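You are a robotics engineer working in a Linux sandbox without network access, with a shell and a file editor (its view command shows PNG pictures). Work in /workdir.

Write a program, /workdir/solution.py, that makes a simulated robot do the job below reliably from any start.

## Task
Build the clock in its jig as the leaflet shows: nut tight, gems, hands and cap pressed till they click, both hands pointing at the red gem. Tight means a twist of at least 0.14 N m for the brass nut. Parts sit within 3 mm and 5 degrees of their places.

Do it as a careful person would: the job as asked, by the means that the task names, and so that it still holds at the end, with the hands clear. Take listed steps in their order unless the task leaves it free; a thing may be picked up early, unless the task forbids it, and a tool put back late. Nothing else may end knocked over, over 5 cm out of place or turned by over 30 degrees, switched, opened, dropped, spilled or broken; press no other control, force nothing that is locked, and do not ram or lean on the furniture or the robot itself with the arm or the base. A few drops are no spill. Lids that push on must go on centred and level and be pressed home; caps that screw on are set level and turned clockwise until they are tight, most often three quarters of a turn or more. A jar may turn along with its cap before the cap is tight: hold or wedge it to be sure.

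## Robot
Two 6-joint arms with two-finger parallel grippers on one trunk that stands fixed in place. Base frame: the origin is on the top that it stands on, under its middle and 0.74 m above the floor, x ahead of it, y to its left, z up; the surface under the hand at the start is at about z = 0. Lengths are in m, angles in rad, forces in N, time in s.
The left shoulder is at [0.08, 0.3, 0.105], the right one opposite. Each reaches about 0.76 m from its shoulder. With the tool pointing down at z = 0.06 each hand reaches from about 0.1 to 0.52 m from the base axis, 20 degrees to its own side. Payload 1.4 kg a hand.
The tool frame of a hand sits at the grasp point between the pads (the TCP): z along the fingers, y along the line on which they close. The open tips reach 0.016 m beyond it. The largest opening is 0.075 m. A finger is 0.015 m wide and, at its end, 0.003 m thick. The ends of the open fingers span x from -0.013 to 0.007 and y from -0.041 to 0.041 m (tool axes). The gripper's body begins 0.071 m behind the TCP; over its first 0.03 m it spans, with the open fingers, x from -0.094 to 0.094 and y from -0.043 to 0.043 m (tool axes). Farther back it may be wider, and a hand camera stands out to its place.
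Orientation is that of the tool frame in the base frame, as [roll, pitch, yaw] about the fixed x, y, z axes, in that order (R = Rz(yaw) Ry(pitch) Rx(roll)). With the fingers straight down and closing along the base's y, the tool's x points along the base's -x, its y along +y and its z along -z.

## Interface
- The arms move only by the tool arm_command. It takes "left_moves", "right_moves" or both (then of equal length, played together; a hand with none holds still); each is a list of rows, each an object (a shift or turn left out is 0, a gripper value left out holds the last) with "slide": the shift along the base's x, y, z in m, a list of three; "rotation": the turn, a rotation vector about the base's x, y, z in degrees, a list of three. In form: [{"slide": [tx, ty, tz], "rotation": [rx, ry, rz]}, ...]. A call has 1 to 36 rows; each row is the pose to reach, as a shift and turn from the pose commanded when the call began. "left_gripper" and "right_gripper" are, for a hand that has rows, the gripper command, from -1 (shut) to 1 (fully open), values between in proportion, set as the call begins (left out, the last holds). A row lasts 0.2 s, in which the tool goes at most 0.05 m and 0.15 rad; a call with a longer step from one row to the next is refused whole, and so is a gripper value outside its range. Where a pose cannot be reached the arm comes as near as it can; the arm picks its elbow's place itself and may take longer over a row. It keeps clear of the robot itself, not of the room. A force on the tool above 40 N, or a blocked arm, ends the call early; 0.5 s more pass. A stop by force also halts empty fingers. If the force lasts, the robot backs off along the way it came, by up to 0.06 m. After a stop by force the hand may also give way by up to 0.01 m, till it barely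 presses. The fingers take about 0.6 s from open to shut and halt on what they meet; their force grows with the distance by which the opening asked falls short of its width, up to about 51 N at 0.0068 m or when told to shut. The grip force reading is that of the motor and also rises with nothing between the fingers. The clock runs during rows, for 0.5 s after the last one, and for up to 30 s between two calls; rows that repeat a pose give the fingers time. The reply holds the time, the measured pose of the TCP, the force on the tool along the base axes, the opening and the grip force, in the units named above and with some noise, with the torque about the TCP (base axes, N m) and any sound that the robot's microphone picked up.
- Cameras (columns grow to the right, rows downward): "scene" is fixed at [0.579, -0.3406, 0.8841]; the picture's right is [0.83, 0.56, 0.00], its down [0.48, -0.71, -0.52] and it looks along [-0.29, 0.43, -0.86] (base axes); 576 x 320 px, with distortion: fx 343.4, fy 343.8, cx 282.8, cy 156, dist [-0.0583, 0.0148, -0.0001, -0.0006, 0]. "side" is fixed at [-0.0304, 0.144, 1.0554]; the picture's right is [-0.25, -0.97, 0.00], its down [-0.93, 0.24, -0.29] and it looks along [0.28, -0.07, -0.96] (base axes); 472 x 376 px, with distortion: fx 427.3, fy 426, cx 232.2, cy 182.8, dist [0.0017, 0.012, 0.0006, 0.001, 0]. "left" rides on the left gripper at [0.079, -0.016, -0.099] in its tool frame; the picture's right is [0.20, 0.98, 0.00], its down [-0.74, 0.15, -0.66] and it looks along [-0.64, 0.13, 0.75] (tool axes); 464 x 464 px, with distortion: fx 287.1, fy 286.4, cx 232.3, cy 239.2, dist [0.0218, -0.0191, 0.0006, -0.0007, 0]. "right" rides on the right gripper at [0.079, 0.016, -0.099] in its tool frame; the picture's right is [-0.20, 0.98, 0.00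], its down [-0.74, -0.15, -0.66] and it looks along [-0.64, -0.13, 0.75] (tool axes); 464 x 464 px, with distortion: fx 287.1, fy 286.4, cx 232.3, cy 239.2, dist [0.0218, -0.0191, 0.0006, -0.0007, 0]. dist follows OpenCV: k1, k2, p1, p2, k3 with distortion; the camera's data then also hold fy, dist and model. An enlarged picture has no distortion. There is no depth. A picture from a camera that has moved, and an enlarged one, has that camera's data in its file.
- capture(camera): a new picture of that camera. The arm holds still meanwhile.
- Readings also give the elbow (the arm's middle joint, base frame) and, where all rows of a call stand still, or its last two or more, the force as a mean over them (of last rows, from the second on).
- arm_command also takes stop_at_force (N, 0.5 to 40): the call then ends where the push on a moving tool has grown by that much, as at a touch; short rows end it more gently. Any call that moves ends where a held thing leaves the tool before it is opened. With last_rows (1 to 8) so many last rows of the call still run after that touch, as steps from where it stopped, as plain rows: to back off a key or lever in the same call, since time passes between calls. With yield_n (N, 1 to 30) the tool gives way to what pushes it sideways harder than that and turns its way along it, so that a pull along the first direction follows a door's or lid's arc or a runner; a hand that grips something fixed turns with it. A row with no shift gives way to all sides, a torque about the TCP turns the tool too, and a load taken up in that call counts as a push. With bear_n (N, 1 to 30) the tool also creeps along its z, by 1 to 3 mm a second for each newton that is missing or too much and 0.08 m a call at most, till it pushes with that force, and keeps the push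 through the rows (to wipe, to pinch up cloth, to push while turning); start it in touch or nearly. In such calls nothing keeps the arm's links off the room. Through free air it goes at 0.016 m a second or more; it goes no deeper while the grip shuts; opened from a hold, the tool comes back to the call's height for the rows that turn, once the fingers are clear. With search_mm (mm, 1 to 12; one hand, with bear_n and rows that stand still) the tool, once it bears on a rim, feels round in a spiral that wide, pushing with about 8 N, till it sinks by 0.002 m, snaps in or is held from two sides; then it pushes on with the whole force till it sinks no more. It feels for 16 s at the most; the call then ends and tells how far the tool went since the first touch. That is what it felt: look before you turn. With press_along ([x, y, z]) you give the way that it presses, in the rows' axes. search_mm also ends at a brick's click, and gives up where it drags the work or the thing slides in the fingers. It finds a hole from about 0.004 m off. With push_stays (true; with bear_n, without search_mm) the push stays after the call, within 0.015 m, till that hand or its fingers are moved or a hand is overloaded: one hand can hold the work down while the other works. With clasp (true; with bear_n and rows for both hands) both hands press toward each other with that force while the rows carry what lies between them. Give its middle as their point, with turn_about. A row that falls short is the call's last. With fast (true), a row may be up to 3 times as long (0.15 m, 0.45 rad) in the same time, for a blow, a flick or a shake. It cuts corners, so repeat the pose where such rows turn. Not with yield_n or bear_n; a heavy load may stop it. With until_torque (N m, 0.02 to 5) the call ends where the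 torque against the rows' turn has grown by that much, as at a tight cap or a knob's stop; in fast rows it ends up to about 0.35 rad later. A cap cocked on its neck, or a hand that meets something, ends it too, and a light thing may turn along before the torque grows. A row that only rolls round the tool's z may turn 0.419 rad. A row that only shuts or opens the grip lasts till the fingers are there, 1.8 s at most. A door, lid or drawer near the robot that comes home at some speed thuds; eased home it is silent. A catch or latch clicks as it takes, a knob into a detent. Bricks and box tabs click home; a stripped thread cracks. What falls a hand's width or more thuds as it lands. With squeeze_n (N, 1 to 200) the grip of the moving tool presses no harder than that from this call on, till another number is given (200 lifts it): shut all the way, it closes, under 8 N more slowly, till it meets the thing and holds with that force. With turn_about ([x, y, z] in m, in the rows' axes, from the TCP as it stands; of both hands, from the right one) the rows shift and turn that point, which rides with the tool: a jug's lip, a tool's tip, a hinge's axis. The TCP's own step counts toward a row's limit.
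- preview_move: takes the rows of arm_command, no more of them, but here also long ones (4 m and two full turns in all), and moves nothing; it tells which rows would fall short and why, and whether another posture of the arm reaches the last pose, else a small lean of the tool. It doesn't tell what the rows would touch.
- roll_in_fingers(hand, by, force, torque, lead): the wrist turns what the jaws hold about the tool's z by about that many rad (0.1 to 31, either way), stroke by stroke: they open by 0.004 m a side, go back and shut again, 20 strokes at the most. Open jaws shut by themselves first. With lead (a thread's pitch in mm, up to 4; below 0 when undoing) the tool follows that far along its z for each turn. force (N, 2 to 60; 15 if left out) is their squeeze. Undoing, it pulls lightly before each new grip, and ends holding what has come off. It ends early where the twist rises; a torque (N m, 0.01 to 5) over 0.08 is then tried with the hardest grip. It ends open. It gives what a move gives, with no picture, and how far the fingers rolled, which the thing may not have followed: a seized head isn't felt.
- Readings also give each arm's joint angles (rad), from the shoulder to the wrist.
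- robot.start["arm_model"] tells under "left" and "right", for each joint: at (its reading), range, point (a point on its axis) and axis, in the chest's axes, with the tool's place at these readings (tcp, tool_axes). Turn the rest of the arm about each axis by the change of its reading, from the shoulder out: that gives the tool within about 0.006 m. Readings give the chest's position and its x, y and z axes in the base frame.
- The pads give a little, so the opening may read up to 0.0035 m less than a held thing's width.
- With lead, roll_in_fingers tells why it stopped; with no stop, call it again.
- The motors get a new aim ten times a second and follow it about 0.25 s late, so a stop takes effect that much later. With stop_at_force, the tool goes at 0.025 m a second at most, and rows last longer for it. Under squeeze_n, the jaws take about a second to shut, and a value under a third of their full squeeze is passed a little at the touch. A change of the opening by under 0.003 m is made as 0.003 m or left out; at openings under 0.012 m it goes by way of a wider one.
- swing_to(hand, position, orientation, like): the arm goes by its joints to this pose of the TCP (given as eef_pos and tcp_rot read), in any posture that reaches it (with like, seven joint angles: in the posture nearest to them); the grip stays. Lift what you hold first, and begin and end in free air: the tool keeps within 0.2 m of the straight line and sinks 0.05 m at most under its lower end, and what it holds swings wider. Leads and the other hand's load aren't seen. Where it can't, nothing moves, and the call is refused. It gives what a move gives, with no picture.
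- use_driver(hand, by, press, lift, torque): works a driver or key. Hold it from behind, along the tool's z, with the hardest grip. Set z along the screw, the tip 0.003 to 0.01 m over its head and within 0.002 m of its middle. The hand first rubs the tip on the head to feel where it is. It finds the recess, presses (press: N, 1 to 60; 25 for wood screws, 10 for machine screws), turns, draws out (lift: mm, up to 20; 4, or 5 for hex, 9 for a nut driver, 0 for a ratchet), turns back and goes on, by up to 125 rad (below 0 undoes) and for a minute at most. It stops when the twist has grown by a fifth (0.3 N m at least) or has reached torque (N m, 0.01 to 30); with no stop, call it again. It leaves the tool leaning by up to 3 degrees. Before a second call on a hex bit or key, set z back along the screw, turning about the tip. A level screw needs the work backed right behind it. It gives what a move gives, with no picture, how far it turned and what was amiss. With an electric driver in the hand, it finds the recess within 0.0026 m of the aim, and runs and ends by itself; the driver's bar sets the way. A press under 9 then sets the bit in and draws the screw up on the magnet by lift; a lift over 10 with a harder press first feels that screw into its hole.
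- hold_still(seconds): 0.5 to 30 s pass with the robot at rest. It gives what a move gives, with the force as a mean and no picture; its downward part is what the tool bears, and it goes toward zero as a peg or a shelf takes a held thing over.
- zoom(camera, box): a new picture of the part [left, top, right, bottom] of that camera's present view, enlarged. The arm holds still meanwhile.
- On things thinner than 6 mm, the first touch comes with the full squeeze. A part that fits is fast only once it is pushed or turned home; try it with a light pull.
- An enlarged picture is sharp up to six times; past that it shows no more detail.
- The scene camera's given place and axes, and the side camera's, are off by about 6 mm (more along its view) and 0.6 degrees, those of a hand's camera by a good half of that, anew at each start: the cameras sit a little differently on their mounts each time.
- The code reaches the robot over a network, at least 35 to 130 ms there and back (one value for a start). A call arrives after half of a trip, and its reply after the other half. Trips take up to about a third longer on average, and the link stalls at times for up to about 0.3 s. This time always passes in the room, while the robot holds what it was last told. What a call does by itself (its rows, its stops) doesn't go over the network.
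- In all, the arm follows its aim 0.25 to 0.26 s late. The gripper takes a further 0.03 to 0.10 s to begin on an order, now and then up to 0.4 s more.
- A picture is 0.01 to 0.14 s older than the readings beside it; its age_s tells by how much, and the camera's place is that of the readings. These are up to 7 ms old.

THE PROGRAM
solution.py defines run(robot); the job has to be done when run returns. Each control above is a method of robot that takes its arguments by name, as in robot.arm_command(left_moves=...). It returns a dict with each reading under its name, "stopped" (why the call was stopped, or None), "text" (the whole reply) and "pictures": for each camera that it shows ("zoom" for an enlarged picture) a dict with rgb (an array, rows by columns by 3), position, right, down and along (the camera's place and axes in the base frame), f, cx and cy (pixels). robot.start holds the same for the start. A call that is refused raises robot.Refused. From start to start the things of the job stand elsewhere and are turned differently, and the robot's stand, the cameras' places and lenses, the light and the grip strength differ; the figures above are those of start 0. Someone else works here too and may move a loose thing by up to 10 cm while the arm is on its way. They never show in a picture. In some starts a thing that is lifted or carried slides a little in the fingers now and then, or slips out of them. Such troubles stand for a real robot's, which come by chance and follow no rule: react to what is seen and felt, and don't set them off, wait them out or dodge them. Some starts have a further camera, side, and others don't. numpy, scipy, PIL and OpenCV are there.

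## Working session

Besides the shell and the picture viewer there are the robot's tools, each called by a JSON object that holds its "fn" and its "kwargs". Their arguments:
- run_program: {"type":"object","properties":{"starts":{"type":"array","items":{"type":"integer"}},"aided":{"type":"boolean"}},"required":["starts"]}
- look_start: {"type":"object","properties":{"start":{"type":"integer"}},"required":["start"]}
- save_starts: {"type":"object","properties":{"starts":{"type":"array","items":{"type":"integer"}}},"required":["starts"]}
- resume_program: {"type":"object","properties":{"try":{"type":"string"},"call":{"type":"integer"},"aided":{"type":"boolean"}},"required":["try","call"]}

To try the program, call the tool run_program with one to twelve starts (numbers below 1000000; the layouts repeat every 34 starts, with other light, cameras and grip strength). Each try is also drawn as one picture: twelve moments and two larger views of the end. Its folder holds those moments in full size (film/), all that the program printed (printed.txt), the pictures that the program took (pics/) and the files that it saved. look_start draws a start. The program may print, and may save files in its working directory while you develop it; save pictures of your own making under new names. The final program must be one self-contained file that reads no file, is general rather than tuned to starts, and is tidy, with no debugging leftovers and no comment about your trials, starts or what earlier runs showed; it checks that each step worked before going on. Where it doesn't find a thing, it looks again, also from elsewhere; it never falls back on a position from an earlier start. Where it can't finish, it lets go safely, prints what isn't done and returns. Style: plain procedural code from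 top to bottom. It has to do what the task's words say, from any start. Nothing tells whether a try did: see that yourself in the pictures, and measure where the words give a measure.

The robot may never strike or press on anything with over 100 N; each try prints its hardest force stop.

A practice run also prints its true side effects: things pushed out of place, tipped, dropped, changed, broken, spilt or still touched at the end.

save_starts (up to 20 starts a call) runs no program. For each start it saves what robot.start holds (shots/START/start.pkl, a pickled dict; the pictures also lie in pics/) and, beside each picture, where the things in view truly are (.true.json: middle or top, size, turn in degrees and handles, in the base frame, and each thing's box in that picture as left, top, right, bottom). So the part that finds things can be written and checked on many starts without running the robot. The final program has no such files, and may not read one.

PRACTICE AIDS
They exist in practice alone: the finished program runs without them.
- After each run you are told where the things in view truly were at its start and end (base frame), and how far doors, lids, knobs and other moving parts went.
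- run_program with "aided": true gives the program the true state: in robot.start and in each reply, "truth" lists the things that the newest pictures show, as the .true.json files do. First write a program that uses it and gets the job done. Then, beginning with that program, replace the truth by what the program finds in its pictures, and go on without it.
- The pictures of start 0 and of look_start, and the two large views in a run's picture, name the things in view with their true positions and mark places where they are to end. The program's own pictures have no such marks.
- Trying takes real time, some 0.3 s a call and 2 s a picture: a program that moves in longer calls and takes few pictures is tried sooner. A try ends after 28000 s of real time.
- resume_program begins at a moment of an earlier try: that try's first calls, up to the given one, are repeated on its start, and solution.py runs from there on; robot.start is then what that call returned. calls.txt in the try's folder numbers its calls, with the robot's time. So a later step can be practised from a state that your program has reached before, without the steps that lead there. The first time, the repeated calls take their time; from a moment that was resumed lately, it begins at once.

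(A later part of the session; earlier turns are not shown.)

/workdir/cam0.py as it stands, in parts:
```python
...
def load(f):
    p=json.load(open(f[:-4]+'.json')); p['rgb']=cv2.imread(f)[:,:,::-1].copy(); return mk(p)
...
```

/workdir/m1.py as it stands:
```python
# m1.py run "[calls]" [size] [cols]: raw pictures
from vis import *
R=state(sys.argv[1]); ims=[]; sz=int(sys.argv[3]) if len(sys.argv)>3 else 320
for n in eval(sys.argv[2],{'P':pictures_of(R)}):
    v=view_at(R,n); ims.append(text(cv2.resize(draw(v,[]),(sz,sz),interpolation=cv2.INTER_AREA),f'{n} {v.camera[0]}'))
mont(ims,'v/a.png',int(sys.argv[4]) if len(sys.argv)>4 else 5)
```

```bash
cd /workdir && python3 m1.py 056_start178 "[p for p in P if 700<p<726][-2:]+[731,735,739]" 320 5 && cp v/a.png v/a1.png; python3 m1.py 056_start181 "[163,175,185,187,189]" 320 5 && cp v/a.png v/a2.png; python3 m1.py 056_start179 "[1237,1238,1243,1245,1247]" 320 5 && python3 -c "
import cv2,numpy as np
cv2.imwrite('v/a3.png',np.vstack([cv2.imread(f'v/{n}.png') for n in('a1','a2','a')]))"; sed -n '/CHECKPOINT hour/,/CHECKPOINT minute/p' runs/056_start178/log.txt | sed 's/, /,/g' | cut -c1-190 | head -5; python3 - <<'E'
import pickle
for s,name,a,b in((178,'minute hand',724,752),(181,'steel washer',163,186),(179,'centre cap',1,1240)):
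    f=open(f'runs/056_start{s}/rec.pkl','rb'); st=pickle.load(f); n=0; last=None
    while n<b:
        c,x,r=pickle.load(f); n+=1
        if n>=a and isinstance(r,dict):
            t=[(x['centre'],x['yaw'],x['tilt']) for x in r.get('truth') or [] if x['name']==name]
            if t and (t!=last if s!=179 else last is None or abs(t[0][0][1]-last[0][0][1])>.006): print(s,n,t[0],end=' | '); last=t
    print()
E
```

```text
[718 1714s] CHECKPOINT hour hand
[718 1714s] plan minute hand (452.7 69.3 18.0 y-94.2 t0.1) left (452.7 69.1 36.8 y80.8 t179.9) lean 0.0 direct True rough False 0.62 gap 29.0
[721 1720s] inspect left minute hand (456.8 69.9 16.8 y-94.7 t0.4) q 0.78 s 0.77 moved [4.1,0.5,-1.2] sunk 1.22
[725 1723s] arrived True r[-0.3,0.2,0.2] s[-0.7,-0.1,0.3]
[726 1725s] gap minute hand 7 13.1
178 724 ([0.458, 0.043, 0.022], 175.0, 0) | 178 726 ([0.464, 0.044, 0.022], -177.0, 0) | 178 727 ([0.466, 0.043, 0.025], -177.0, 1) | 178 729 ([0.467, 0.042, 0.048], -177.0, 1) | 178 732 ([0.361, 0.338, 0.091], -83.0, 1) | 178 733 ([0.365, 0.335, 0.091], -82.0, 1) | 178 736 ([0.369, 0.328, 0.092], -89.0, 4) | 178 737 ([0.367, 0.328, 0.091], -91.0, 6) | 178 740 ([0.362, 0.329, 0.088], -92.0, 7) | 178 741 ([0.364, 0.33, 0.082], -91.0, 6) | 178 742 ([0.364, 0.33, 0.076], -91.0, 6) | 178 744 ([0.362, 0.334, 0.081], -83.0, 7) | 178 745 ([0.366, 0.334, 0.083], -83.0, 8) | 178 746 ([0.366, 0.334, 0.082], -83.0, 8) | 178 747 ([0.365, 0.334, 0.083], -83.0, 8) | 178 748 ([0.368, 0.333, 0.084], -83.0, 8) | 178 749 ([0.363, 0.333, 0.075], -83.0, 7) | 178 750 ([0.363, 0.334, 0.068], -82.0, 3) | 178 751 ([0.363, 0.334, 0.067], -82.0, 3) | 178 752 ([0.363, 0.334, 0.066], -82.0, 0) | 
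181 163 ([0.335, 0.13, 0.086], -71.0, 1) | 181 164 ([0.337, 0.132, 0.082], -70.0, 0) | 181 165 ([0.337, 0.132, 0.079], -70.0, 1) | 181 166 ([0.342, 0.129, 0.084], -70.0, 1) | 181 167 ([0.338, 0.131, 0.08], -70.0, 0) | 181 168 ([0.338, 0.132, 0.08], -70.0, 0) | 181 169 ([0.334, 0.134, 0.074], -72.0, 12) | 181 170 ([0.336, 0.133, 0.071], -88.0, 54) | 181 171 ([0.331, 0.139, 0.054], -168.0, 72) | 181 180 ([0.331, 0.141, 0.054], 157.0, 84) | 
179 1 ([0.398, -0.279, 0.006], 83.0, 125) | 179 856 ([0.404, -0.287, 0.007], 90.0, 91) | 179 857 ([0.405, -0.296, 0.006], -87.0, 88) | 
```

View /workdir/v/a3.png

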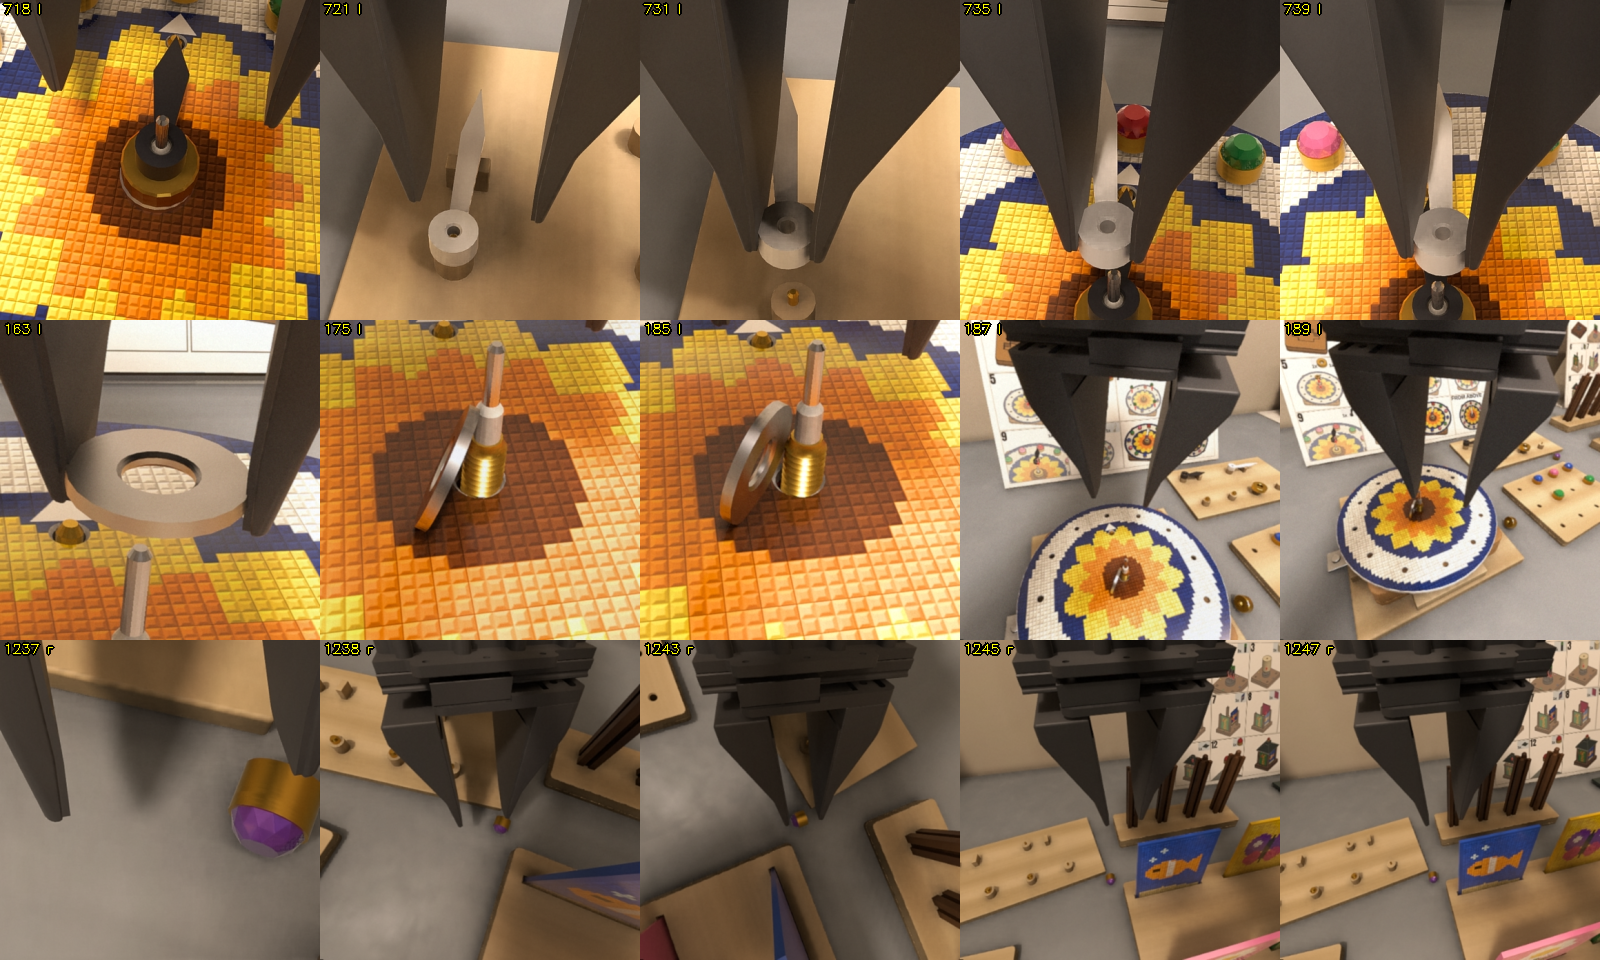

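```bash
cd /workdir && ls && wc -l src/*.py && cat src/72_install.py
```

```text
__pycache__
a1.py
a2.py
a3.py
a4.py
a5.py
a6.py
a7.py
a8.py
b1.py
b2.py
b3.py
b4.py
b5.py
b6.py
b7.py
b8.py
b9.py
blob.py
c1.py
c2.py
c3.py
c4.py
c5.py
c6.py
c7.py
c8.py
cam0.py
cl
cov.py
d.pkl
d1.py
d2.py
dev.py
e.py
e1.py
e2.py
e3.py
e4.py
e5.py
e6.py
e7.py
e8.py
e9.py
ed.py
exp.py
exp1.py
exp2.py
f1.py
f2.py
f3.py
f4.py
f5.py
f6.py
f7.py
final.py
final_049.py
g1.py
g2.py
g3.py
g4.py
g5.py
g6.py
guard.py
h1.py
h2.py
i1.py
i10.py
i2.py
i3.py
i4.py
i5.py
i6.py
i7.py
i8.py
i9.py
ids.pkl
j1.py
j2.py
k1.py
k2.py
k3.py
k4.py
k5.py
k6.py
k7.py
k8.py
lf.sh
lg.sh
lib0.py
lint.py
log.txt
m1.py
m2.py
meas.py
meas2.py
meta.pkl
mk.sh
mont.py
none.py
p1.py
p2.py
p3.py
p4.py
p5.py
p6.py
pc.py
pics
plot.py
pm.py
q1.py
q2.pkl
q2.py
q3.py
q4.npy
q4.py
q5.py
q6.py
q7.py
q8.py
r1.pkl
r1.py
r2.py
r3.py
raw.py
replay.py
res.py
res1.pkl
res2.pkl
res3.pkl
res4.pkl
runs
s1.py
s2.py
s3.py
s4.py
s5.pkl
s5.py
s6.py
s7.py
s8.py
sc.npy
sc.py
sc2.npy
sc2.py
shapefit.py
shots
solution.py
src
src_031
src_033
src_034
src_035
src_040
src_042
src_045
src_046
src_049
src_056
src_old
src_pre038
start0
stats.pkl
strip.py
t1.py
t2.py
t3.py
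t4.py
t5.py
t6.py
t7.py
tab.py
tab2.py
u1.py
u2.py
u3.py
u4.py
u5.py
u6.py
u7.py
v
vis.py
w1.py
w2.py
w3.py
w4.py
w5.py
w6.py
w7.py
x1.py
x10.py
x2.py
x3.py
x4.py
x5.py
x6.py
x7.py
x8.py
x9.py
y1.py
y2.py
y3.py
y4.py
y5.py
z1.py
z10.py
z11.py
z12.py
z13.py
z14.py
z15.py
z16.py
z17.py
z18.py
z2.py
z3.py
z4.py
z5.py
z6.py
z7.py
z8.py
z9.py
    99 src/10_geometry.py
    40 src/15_shapes.py
    46 src/16_parts.py
   137 src/20_arm.py
   301 src/30_vision.py
    72 src/35_table.py
   143 src/37_moving.py
   117 src/40_survey.py
   233 src/45_small.py
   111 src/50_search.py
   202 src/60_plan.py
   279 src/70_handle.py
   346 src/72_install.py
   176 src/75_dial.py
    94 src/80_nut.py
    74 src/90_job.py
  2470 total


# ---------------------------------------------------------------- setting parts in

PUSH, SEARCH, TRIES, OVER_PIN = 28, 6, 8, 0.083
# Ever wider ways over a seat on which a part is rubbed to find its hole, in mm ahead and to the left.
STROKES = ([], [(4, 0), (-4, 0)], [(4, 2.7), (-4, 2.7), (-4, -2.7), (4, -2.7)])
# The gap between the finger tips for pressing on a part, and the height of its top, in mm.
TOPS = {"rubber washer": (13, 4), "steel washer": (13, 2), "cap": (0, 12), **dict.fromkeys(GEMS, (0, 13.2))}

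flaws = []


def move_jig(change):
    for thing in things:
        if thing.fixed:
            thing.T = change @ thing.T


def check_host(hand, host, least=0.2):
    """Takes the place of the base or the dial anew, as this hand's camera sees it from where it is."""
    view, shape = take(hand), SHAPES[host.kind]
    slack = [0.7 * DEG, 0.7 * DEG, 2 * DEG, 4 * MM, 4 * MM, 2.5 * MM]
    found = fit([view], shape, host.T, slack, 4 * MM)
    if found.quality < 0.5 or np.linalg.norm((found.T - host.T)[:3, 3]) > 3 * MM:
        starts = match(view, shape, [shifted(host.T, z * MM * UP) for z in (-4, 0, 4)], grid([0.014, 0.014, 0], 2 * MM), 2 * MM)
        found = max([found] + [fit([view], shape, T, slack, 2.5 * MM, expected=host.T) for _, T in starts[:2]], key=lambda found: found.quality)
    log("host", host.kind, "q", found.quality, dm(difference(found.T, host.T)))
    if found.quality < least:
        raise Trouble(f"the {hand} camera does not show the {host.kind}")
    if host.fixed:
        move_jig(found.T @ inverse(host.T))
    host.T = found.T


def seat_of(step, height=0.0):
    return step.host.T @ step.spun @ pose(None, UP * height)


def over_seat(held, step, height):
    """The pose of the tool that holds the part this high over its seat."""
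    return seat_of(step, height) @ inverse(held.inside)


def offset_from_seat(held, step):
    return placed(inverse(seat_of(step)), (tool(held.hand) @ held.inside)[:3, 3])


def come_onto(held, step):
    """Comes down to just over where the part enters. The joints keep their aim best on a way that goes on downward."""
    for tries in range(5):
        for above in (9, 6, 3) if tries or offset_from_seat(held, step)[2] < step.entry + 7.5 * MM else (6, 3):
            follow(held.hand, [over_seat(held, step, step.entry + above * MM)], 0.004)
        log("onto", offset_from_seat(held, step) / MM)
        if np.hypot(*offset_from_seat(held, step)[:2]) < (1.1 + 0.2 * tries) * MM:
            return


def line_up(held, step):
    """Brings the part over its seat, looking at both before each move."""
    kind = held.thing.kind
    for looks in range(6):
        check_host(held.hand, step.host)
        if check_grip(held) < 0.45 and "hand" in kind:
            held.direct = False
            raise Trouble(f"the blade of the {kind} does not show between the fingers")
        if kind not in POINTED:
            step.spun = step.spun @ level((0, 0, 0), yaw_of(inverse(seat_of(step)) @ held.thing.T))
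        off, askew = offset_from_seat(held, step), np.linalg.norm(difference(held.thing.T, seat_of(step))[:3])
        log("off", off / MM, askew / DEG)
        if np.hypot(*off[:2]) < 3.5 * MM and askew < (3 + 0.3 * looks) * DEG:
            return
        settle(held.hand, over_seat(held, step, step.entry + 10 * MM), 1.8 * MM, 2 * MM)
    raise Trouble(f"the {kind} could not be lined up")


def crooked(held):
    """Whether the gem sits askew between the pads."""
    return abs(held.inside[1, 2]) > np.sin(4 * DEG) or gap_of(held.hand) > width_of(held.thing.kind) - 0.6 * MM


def gauge_depth(held, step):
    """Stands the gem's stem on the dial beside its hole. The height at which it then shows tells how the camera misjudges distance."""
    hand = held.hand
    inward = -7 * MM * unit((seat_of(step) - step.host.T)[:3, 3] * [1, 1, 0])
    settle(hand, shifted(over_seat(held, step, step.entry + 4 * MM), inward), 1.5 * MM, 2 * MM)
    press(hand, 3)
    check_host(hand, step.host)
    check_grip(held)
    sight = unit(placed(held.inside, waist(held.thing.kind)) - mount(hand)[:3, 3])
    too_high = np.clip(offset_from_seat(held, step)[2] - step.entry, -5 * MM, 5 * MM)
    log("gauge", hand, offset_from_seat(held, step) / MM, reading[hand + "_contact_force"])
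    change = sight * too_high / min(tool(hand)[2, :3] @ sight, -0.6)
    held.inside, held.error = shifted(held.inside, -change), held.error + change
    if not crooked(held):
        depth_errors[hand].append(held.error)
    rise(hand, 5 * MM)


def sink_to(held, step, height, force):
    """Lets the part down till it bears. Where it does so too high it is slid to the middle, and then felt in."""
    press(held.hand, force)
    for tries in range(4):
        log("sunk to", offset_from_seat(held, step) / MM, reading[held.hand + "_contact_force"])
        if not still_held(held):
            break
        if offset_from_seat(held, step)[2] < height + 3.5 * MM:
            return
        if tries == 0:
            rub(held, step, [])
        if tries < 3:
            press(held.hand, force, SEARCH if tries == 1 else None)
    raise Trouble(f"the {held.thing.kind} does not go down to its seat")


def clicked():
    """Whether the part has clicked home and has not popped out again."""
    heard = " ".join(sounds)
    return max(heard.rfind("snap"), heard.rfind("click")) > heard.rfind("pop")


def lower_movement(held, step):
    sink_to(held, step, 0.0, 6)


def thread_on(held, step, height):
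    """Lowers a ring over the shaft to this height, step by step, and looks that it hasn't caught on the way."""
    for at in (step.entry - 2 * MM, step.entry - 7 * MM, step.entry - 12 * MM, height):
        follow(held.hand, [over_seat(held, step, at)], 0.004)
        log("ring", offset_from_seat(held, step) / MM)
    before, clearness = held.inside, check_grip(held)
    log("ring at", offset_from_seat(held, step) / MM, tilt_of(held.thing.T) / DEG)
    caught = np.linalg.norm((held.inside - before)[:3, 3]) > 2.4 * MM or tilt_of(held.thing.T) > 9 * DEG
    if caught or clearness < 0.5 or np.hypot(*offset_from_seat(held, step)[:2]) > 4.5 * MM:
        held.direct = False
        raise Trouble(f"the {held.thing.kind} does not go over the shaft")


def lower_washer(held, step):
    """From the top of the thread the washer slides down by itself."""
    thread_on(held, step, step.drop)


def lower_nut(held, step):
    thread_on(held, step, 0.014)
    sink_to(held, step, step.drop, 3)


def rub(held, step, stroke):
    """Slides the part along the stroke and to the middle of its seat, under a light push. The arm yields a little before it slides."""
    ahead = unit(-tool(held.hand)[:3, 0] * [1, 1, 0])
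    off = (tool(held.hand) @ held.inside - seat_of(step))[:3, 3] * [1, 1, 0]
    if np.linalg.norm(off) > 5 * MM or not still_held(held):
        raise Trouble(f"the {held.thing.kind} has skidded off its seat")
    way, end = [np.eye(4)], -off - (0 if stroke else 1.5 * MM) * unit(off)
    for place in [(x * ahead + y * np.cross(UP, ahead)) * MM - off for x, y in stroke] + [end] * 3:
        way += between(way[-1], pose(None, place), 1.2 * MM, 1)
    command(held.hand, [difference(T, way[0]) for T in way[1:]], bear_n=5, press_along=[0, 0, -1])
    log("rubbed to", offset_from_seat(held, step) / MM, reading[held.hand + "_contact_force"])


def push_home(held, step):
    """After the click some push is kept on, or the hand would pull the part out again as it springs back."""
    press(held.hand, PUSH)
    log("pressed to", offset_from_seat(held, step) / MM, reading[held.hand + "_contact_force"])
    press(held.hand, 7 if clicked() else 1, rows=5)
    log("relaxed to", offset_from_seat(held, step) / MM, reading[held.hand + "_contact_force"])


def press_in(held, step):
    """Presses the part till it clicks, rubbing it over its seat while it doesn't. One that is in without a click is left there."""
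    hand, entered = held.hand, max(step.entry - 3.5 * MM, 2.9 * MM)
    press(hand, 5)
    log("touched at", offset_from_seat(held, step) / MM, reading[hand + "_contact_force"])
    for stroke in STROKES:
        if stroke or np.hypot(*offset_from_seat(held, step)[:2]) > 0.9 * MM:
            rub(held, step, stroke)
        if not clicked() and offset_from_seat(held, step)[2] < max(entered, 7.5 * MM * (stroke is STROKES[-1])):
            push_home(held, step)
        if clicked():
            return
    check_host(hand, step.host)
    check_grip(held)
    log("no click at", offset_from_seat(held, step) / MM)
    on_pin = step.entry > 0.01 and offset_from_seat(held, step)[2] < entered
    if np.linalg.norm(offset_from_seat(held, step) / ([3 * MM, 3 * MM, 1] if on_pin else [1.7 * MM, 1.7 * MM, 5 * MM])) > 1:
        rise(hand, 5 * MM)
        if not clicked():
            raise Trouble(f"the {held.thing.kind} does not find its way in")
        press(hand, 1)


def press_on_top(held, step, force):
    """Pushes the part down with the finger tips, which straddle the shaft where that stands out."""
    hand, (gap, top) = held.hand, TOPS[held.thing.kind]
    R = tool(hand)[:3, :3]
    lowest = [np.clip(-60 * R[2, 0], -5, 5) * MM, 0, 0.016]
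    set_gap(hand, gap * MM)
    for height, allowed in ((0.018, 2 * MM), (0.008, 0.8 * MM)):
        settle(hand, pose(R, seat_of(step, top * MM + height)[:3, 3] - R @ lowest), allowed, 2 * MM)
    press(hand, force)
    log("pressed on top", placed(inverse(seat_of(step)), placed(tool(hand), lowest)) / MM, reading[hand + "_contact_force"])
    press(hand, 1, rows=5)
    rise(hand, 0.03)
    set_gap(hand, open_gap(held.thing.kind))


def lie_on_seat(held, step):
    """Looks how the part lies, in the frame of its seat. None where it isn't about on the seat."""
    hand, kind = held.hand, held.thing.kind
    check_host(hand, step.host)
    view = close_up(hand, seat_of(step)[:3, 3], span_of(kind)[1] + 0.02)
    starts = [seat_of(step, height) for height in (0, 4 * MM)]
    if "hand" in kind:
        turned = [seat_of(step, height * MM) @ level((0, 0, 0), yaw * DEG) for height in (0, 4, 8) for yaw in range(0, 360, 8)]
        starts += [T for _, T in trace(view, kind, turned, 1.6 * MM)[:4]]
    fits = [fit_small(view, kind, T, [5 * DEG] * 3 + [2 * MM, 2 * MM, 3 * MM], 2 * MM) for T in starts]
    found = max(fits, key=lambda found: found.quality - 30 * np.linalg.norm((found.T - seat_of(step))[:2, 3]))
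    lies = inverse(seat_of(step)) @ found.T
    log("lies", kind, lies, found.quality, found.score)
    return lies if found.quality > 0.45 and np.hypot(*lies[:2, 3]) < 4 * MM else None


def lies_home(held, step):
    lies = lie_on_seat(held, step)
    return lies is not None and abs(lies[2, 3]) < 5.5 * MM and tilt_of(lies) < 9 * DEG


def movement_is_in(held, step):
    """Looks from where the hand is, and in doubt from higher up on either side."""
    return lies_home(held, step) or any(look_from_above(held.hand, seat_of(step)[:3, 3], aside * DEG) and lies_home(held, step) for aside in (40, -40))


def washer_is_down(held, step):
    if lies_home(held, step):
        return True
    press_on_top(held, step, 3)
    return lies_home(held, step)


def nut_is_on(held, step):
    """Feels for the nut on the thread."""
    hand = held.hand
    settle(hand, over_seat(held, step, step.drop), 2 * MM, 2 * MM)
    set_gap(hand, 0.0, 10)
    there = still_held(held)
    set_gap(hand, open_gap("nut"))
    rise(hand, 0.035)
    return there


def has_clicked(held, step):
    for _ in range(2):
        if not clicked() and lies_home(held, step):
            press_on_top(held, step, PUSH)
    log("placed", lies_home(held, step))
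    return clicked()


def take_on_shaft(held, step, lies):
    """Pinches a clock hand that lies loose on its shaft, high on its hub so that the tips stay clear of what is under it."""
    hand, kind = held.hand, held.thing.kind
    turned = level((0, 0, 0), np.clip(yaw_of(lies), -0.6, 0.6))
    grip = seat_of(step, (1.3 - held.pick.higher) * MM) @ turned @ inverse(held.pick.inside)
    set_gap(hand, open_gap(kind))
    settle(hand, shifted(grip, 0.012 * UP), 1.5 * MM, 3 * MM)
    settle(hand, grip, 1 * MM, 0.8 * MM)
    log("on shaft", dm(difference(tool(hand), grip)))
    held.inside = inverse(tool(hand)) @ seat_of(step) @ level((0, 0, 0), yaw_of(lies))
    return shut_on(hand, kind, 0.0)


def aim(held, step):
    """Turns the pinched clock hand on its shaft. Returns whether its blade is seen to point at the red gem."""
    for looks in range(4):
        check_host(held.hand, step.host)
        clearness = check_grip(held)
        off = yaw_of(inverse(seat_of(step)) @ held.thing.T)
        log("aim", off / DEG, offset_from_seat(held, step) / MM)
        if abs(off) < (1.5 + 0.5 * looks) * DEG:
            return clearness > 0.45
        about = seat_of(step) @ level((0, 0, 0), -np.clip(off, -0.9, 0.9)) @ inverse(seat_of(step))
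        follow(held.hand, [about @ tool(held.hand)], 0.004)
    return False


def points_at_twelve(held, step):
    """A clock hand that has not clicked yet is taken again, aimed and pressed. After the click it no longer turns."""
    hand, kind = held.hand, held.thing.kind
    for tries in range(5):
        set_gap(hand, 0.05)
        lies = lie_on_seat(held, step)
        if clicked() or tries == 4:
            break
        there = take_on_shaft(held, step, np.eye(4) if lies is None else lies)
        if there and aim(held, step):
            push_home(held, step)
        set_gap(hand, open_gap(kind))
        rise(hand, 0.03)
        if not there and lies is None:
            break
    if clicked() and lies is not None and abs(yaw_of(lies)) > 5 * DEG:
        flaws.append(f"aiming the {kind} at the red gem")
    return clicked()


def set_in(held, step, missed):
    """Takes the part to its seat, lets go and checks it. One that slips out over the seat may have dropped into it."""
    hand, thing = held.hand, held.thing
    way = way_to_set(hand, thing.kind, held.inside, step, room_around(all_but(thing)), 0.01)
    if way is None:
        held.direct = False
        raise Trouble(f"the {thing.kind} cannot reach its seat as it is held")
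    step.spun = way.spun
    sounds.clear()
    reach_for(hand, shifted(way.T, (step.entry + 0.010) * UP))
    try:
        line_up(held, step)
        if thing.kind in GEMS and (len(depth_errors[hand]) < 3 or missed or crooked(held)):
            gauge_depth(held, step)
            line_up(held, step)
        come_onto(held, step)
        step.lower(held, step)
    except Trouble as trouble:
        log("TROUBLE in set_in", trouble, still_held(held))
        if still_held(held) and not clicked():
            raise
    let_go(held, max(OVER_PIN - placed(tool(hand), 0.016 * UP)[2], 0.0))
    thing.T = step.host.T @ way.seat
    if not step.is_home(held, step):
        look_for_fallen(thing)
        raise Trouble(f"the {thing.kind} is not home")
    thing.T, thing.fixed = step.host.T @ way.seat, True


def install(kind, step):
    """Sets a part of this kind in a free seat of the step, and tries again where that fails."""
    for attempt in range(TRIES):
        try:
            if attempt:
                recover(keep=attempt % 2 == 1)
            return set_in(holding["left"] or holding["right"] or fetch(kind, step), step, attempt > 0)
        except Trouble as trouble:
            print(f"{kind}: {trouble}")
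            log("TROUBLE", kind, trouble)
    raise Trouble(f"the {kind} could not be set in")
```

```bash
cd /workdir && cat src/70_handle.py
```

```text
# ---------------------------------------------------------------- picking up and laying down

STILL = [np.zeros(6)]
holding = {hand: None for hand in HANDS}
depth_errors = {hand: [] for hand in HANDS}  # how far from its true place the camera has seen a gripped part, in the tool frame


def gap_of(hand):
    return reading[hand + "_finger_gap"]


def set_gap(hand, gap, squeeze=200):
    return command(hand, STILL * 3, gap=gap, squeeze_n=squeeze)


def press(hand, force, search=None, rows=10):
    """Bears down, with a search after feeling round for a way in."""
    options = {"search_mm": search} if search else {}
    command(hand, STILL * (4 if search else rows), bear_n=force, press_along=[0, 0, -1], **options)


def span_of(kind):
    """The middle of the part in its own frame, and how far it reaches from there."""
    corners = corners_of(kind)
    middle = (corners.min(0) + corners.max(0)) / 2
    return middle, np.linalg.norm(corners - middle, axis=1).max()


def inspect(hand, thing):
    """Takes a close look at a resting part. Returns whether it is there."""
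    (middle, span), floors = span_of(thing.kind), floor_map()
    for reach in (0.013, 0.026):
        view = close_up(hand, placed(thing.T, middle), span + reach + 0.003)
        found = examine(view, thing, reach, floors)
        twins = [twin for twin in all_but(thing) if found and twin.kind in TUMBLING and np.linalg.norm(centre(twin) - centre(found)) < 0.011]
        if found and not any(twin.fixed for twin in twins):
            log("inspect", hand, found.kind, found.T, "q", found.quality, "s", found.score, "moved", (centre(found) - centre(thing)) / MM, "sunk", found.sunk / MM)
            if not (found.kind == "gem" and thing.kind in GEMS and tilt_of(found.T) > 45 * DEG):
                thing.kind = found.kind
            trim[hand] += found.sunk
            thing.T = shifted(found.T, found.sunk * UP)
            for twin in twins:
                forget(twin)
            return True
        log("inspect failed", thing.kind, found and (found.quality, found.score))
    return False


def look_alikes(kind):
    return [kind, "gem"] if kind in TUMBLING else [kind]


def look_for(thing, within):
    """Looks round the place where a part has gone from."""
    forget(thing)
    search(look_alikes(thing.kind), centre(thing), within=within)


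def look_afresh(thing):
    """Forgets a part and its loose neighbours, and notes them anew from nearby."""
    for rest in loose(*SMALL):
        if np.linalg.norm(centre(rest) - centre(thing)) < 0.05:
            forget(rest)
    look_for(thing, 0.08)


def look_for_fallen(thing):
    fallen.update(look_alikes(thing.kind))
    look_for(thing, 0.15)


def reach_for(hand, T):
    miss = difference(T, tool(hand))
    if np.linalg.norm(miss[3:]) > 0.015 or np.linalg.norm(miss[:3]) > 12 * DEG:
        park(partner(hand))
        travel(hand, T, holding[hand])
    settle(hand, T, 4 * MM, 4 * MM)


def shut_on(hand, kind, doubt):
    """Shuts gently, so that a part that is met badly doesn't shoot off, and then with the part's squeeze. Returns whether it is gripped."""
    hardest = GRIPS[kind][2]
    for squeeze in sorted({7, hardest}):
        set_gap(hand, 0.0, squeeze)
        log("gap", kind, squeeze, gap_of(hand) / MM)
        if not (-3.8 if squeeze == hardest else -2.4) * MM - doubt / 3 < gap_of(hand) - width_of(kind) < 1.5 * MM + doubt:
            return False
    return True


def come_down(hand, T):
    """Takes the fingers down round a part. Tips that meet the floor when they are nearly there rest on it lightly."""
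    settle(hand, shifted(T, 0.012 * UP), 2 * MM, 5 * MM)
    try:
        return settle(hand, T, 1.6 * MM, 0.9 * MM)
    except Trouble:
        if np.linalg.norm((tool(hand) - T)[:3, 3]) > 4 * MM:
            raise
    press(hand, 1)
    return True


def lift(held):
    """Lifts the part. Where it comes off a post and the board doesn't stay behind, it is put back and False is returned."""
    hand, start, slack = held.hand, tool(held.hand), [1 * DEG, 1 * DEG, 4 * DEG, 4 * MM, 4 * MM, 1 * MM]
    on_post = held.thing.T[2, 3] > POST_TOP - 2 * MM and any(lies_on(board, held.thing) for board in all_of("board"))
    before = fit([take(hand)], SHAPES["board"], the("board").T, slack, 8 * MM) if on_post else None
    rise(hand, HOVER)
    if on_post and before.quality > 0.6 and fit([take(hand)], SHAPES["board"], before.T, slack, 4 * MM).quality < 0.6 * before.quality:
        log("BOARD came along", before.quality)
        settle(hand, shifted(start, 5 * MM * UP), 1.5 * MM, 2 * MM)
        press(hand, 2)
        let_go(held, HOVER)
        return False
    return True


def pick_up(thing, pick, step):
    """Grips and lifts the part. Returns how it is held, or None where it isn't as it was thought to be."""
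    kind = thing.kind
    for _ in range(4):
        hand = pick.hand
        log("plan", kind, thing.T, hand, pick.T, "lean", pick.lean / DEG, "direct", pick.direct, "rough", pick.rough, pick.total, "gap", pick.gap / MM)
        if opening[hand] != pick.gap:
            set_gap(hand, pick.gap)
        reach_for(hand, shifted(pick.T, hover(kind) * UP))
        if not inspect(hand, thing):
            false_sightings.append(centre(thing))
            look_for(thing, 0.12)
            return None
        if centre(thing)[2] < POST_TOP and not any(lies_on(tray, thing) for tray in all_of("tray")):
            view = take(hand)
            check_plates(view, thing)
            find_small([view])
            log("things", len(things))
        better = plan(thing, step)
        if thing.kind != kind or better is None:
            return None
        vars(pick).update(vars(better))
        miss = difference(shifted(pick.T, hover(kind) * UP), tool(hand))
        if pick.hand == hand and np.linalg.norm(miss[3:]) < 9 * MM and np.linalg.norm(miss[:3]) < 12 * DEG:
            break
    else:
        return None
    if opening[hand] != pick.gap:
        set_gap(hand, pick.gap)
    arrived = come_down(hand, pick.T)
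    if arrived and pick.higher == ON_FLOOR:
        press(hand, 2)
    log("arrived", arrived, dm(difference(pick.T, tool(hand))))
    if not (arrived and shut_on(hand, kind, 2.5 * MM * pick.rough)):
        set_gap(hand, pick.gap)
        rise(hand, hover(kind))
        return None
    inside = inverse(tool(hand)) @ thing.T
    squared = turn_onto(inside[:3, 2], inside[:3, 2] * [1, pick.rough, 1]) @ inside[:3, :3]
    holding[hand] = Record(hand=hand, thing=thing, pick=pick, direct=pick.direct, slid=False, error=np.median(depth_errors[hand] or [np.zeros(3)], axis=0),
                           inside=by_waist(kind, squared, placed(inside, waist(kind)) * [1, 0, 1]))
    if lift(holding[hand]):
        check_grip(holding[hand])
    return holding[hand]


def still_held(held):
    """The movement may also hang by the thinner parts of its shaft."""
    return gap_of(held.hand) > (0.5 * MM if held.thing.kind == "movement" else width_of(held.thing.kind) - 4.5 * MM)


def check_grip(held):
    """Looks how the part sits in the fingers now. Returns how clearly that shows, from 0 to 1."""
    hand, kind = held.hand, held.thing.kind
    if not still_held(held):
        raise Trouble(f"the {kind} slipped out of the fingers")
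    if kind == "movement" and gap_of(hand) < 5.5 * MM and not held.slid:
        held.inside, held.direct, held.slid = held.inside @ pose(None, -0.02 * UP), False, True
        raise Trouble("the movement has slid down in the fingers")
    middle, span = span_of(kind)
    view = close_up(hand, placed(tool(hand) @ held.inside, middle), span + 0.008)
    expected = view.tool @ by_waist(kind, held.inside[:3, :3], (placed(held.inside, waist(kind)) + held.error) * [1, 0, 1])
    slack = [1 * DEG, 3 * DEG, 5 * DEG if kind in POINTED else 1 * DEG, 1.5 * MM, 0.15 * MM, 2 * MM]
    found = fit_small(view, kind, expected, slack, 1.2 * MM, view.tool[:3, :3])
    if "hand" in kind:
        turned = [fit_small(view, kind, found.T @ level((0, 0, 0), yaw * DEG), slack, 1.2 * MM, view.tool[:3, :3]) for yaw in (-9, -4.5, 4.5, 9)]
        found = max([found] + turned, key=lambda found: found.quality)
    if found.quality < 0.5 or np.linalg.norm(centre(found) - placed(expected, waist(kind))) > 1.5 * MM:
        starts = [by_waist(kind, turn(view.tool[:3, 1] * tip * DEG) @ expected[:3, :3], placed(expected, waist(kind)) + view.tool[:3, :3] @ [x * MM, 0, z * MM])
                  for tip, x, z in ((0, -2.5, 0), (0, 2.5, 0), (0, 0, 2.5), (0, 0, -2.5), (-10, 0, 0), (10, 0, 0), (-22, 0, 0), (22, 0, 0))]
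        starts += [T for _, T in overlay(view, kind, [expected] + starts[4:], 6 * MM)[:2]]
        others = [fit_small(view, kind, T, slack, 1.5 * MM, view.tool[:3, :3], expected) for T in starts]
        found = max([found] + others, key=lambda found: found.quality + 0.2 * found.score - 12 * np.linalg.norm(centre(found) - placed(expected, waist(kind))))
    log("in hand", kind, "q", found.quality, "s", found.score, dm(difference(inverse(view.tool) @ found.T, held.inside)), placed(inverse(view.tool) @ found.T, waist(kind)) / MM)
    if found.quality > 0.35:
        held.inside = shifted(inverse(view.tool) @ found.T, -held.error)
    held.thing.T = view.tool @ held.inside
    return found.quality


def let_go(held, height):
    held.thing.T = tool(held.hand) @ held.inside
    holding[held.hand] = None
    set_gap(held.hand, open_gap(held.thing.kind))
    rise(held.hand, height)


def lay_down(held):
    """Sets the part down gently on a free spot, or else where it came from."""
    hand, thing = held.hand, held.thing
    room = room_around(all_but(thing))
    ways = (way_to_lay(hand, thing.kind, held.inside, free_spots(thing), room, 0.02, fall * MM) for fall in (0, 3, 7))
    way = next(filter(None, ways), held.pick)
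    log("lay", way.T, way.T @ held.inside)
    thing.laid += 1
    reach_for(hand, shifted(way.T, HOVER * UP))
    check_grip(held)
    settle(hand, shifted(way.T, 6 * MM * UP), 2.5 * MM, 2 * MM)
    press(hand, 2)
    log("laid", dm(difference(tool(hand), way.T)), tool(hand) @ held.inside, reading[hand + "_contact_force"])
    let_go(held, hover(thing.kind))
    if not inspect(hand, thing):
        look_for(thing, 0.12)


def find_another(kinds):
    """Searches the table. Where that shows nothing, the part may have been taken for something else, so it starts afresh."""
    near = the("base").T[:3, 3] + [-0.12, -0.05, 0]
    if search(kinds, near, surveyed if "movement" in kinds else ()):
        return
    fallen.update(kinds)
    for _ in range(2):
        false_sightings.clear()
        things[:] = [thing for thing in things if thing.fixed or thing.kind not in SMALL]
        if search(kinds, near, spacing=0.26):
            return
    raise Missing(f"no {kinds[0]} was found")


def fetch(kind, step):
    """Finds a part of this kind and takes it so that it can go straight to a seat, laying it over if need be."""
    kinds = look_alikes(kind)
    for _ in range(10):
        if not loose(*kinds):
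            find_another(kinds)
        if min(centre(thing)[0] for thing in loose(*kinds)) < NEAR_BODY + 0.02:
            for hand in HANDS:
                park(hand)
        plans = [(pick, thing) for thing in loose(*kinds) if (pick := plan(thing, step))]
        if not plans:
            false_sightings.append(centre(loose(*kinds)[0]))
            look_afresh(loose(*kinds)[0])
            continue
        pick, thing = min(plans, key=lambda entry: entry[0].total + 5 * (entry[1].kind != kind))
        try:
            held = pick_up(thing, pick, step)
        finally:
            if not any(holding.values()):
                failed_picks.append(pick)
        if held and held.direct:
            return held
        if held:
            lay_down(held)
    raise Trouble(f"the {kind} could not be gripped")


def recover(keep):
    """After a mishap: lifts the hands, lays down what they hold unless it is to be kept, and looks for what fell."""
    for hand in HANDS:
        held = holding[hand]
        if held and not still_held(held):
            holding[hand], held.thing.T = None, tool(hand) @ held.inside
            set_gap(hand, open_gap(held.thing.kind))
        if tool(hand)[2, 3] < 0.11:
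            rise(hand, 0.03)
            check_plates(take(hand))
        if held and not holding[hand]:
            look_for_fallen(held.thing)
        elif held and not (keep and held.direct):
            lay_down(held)
```

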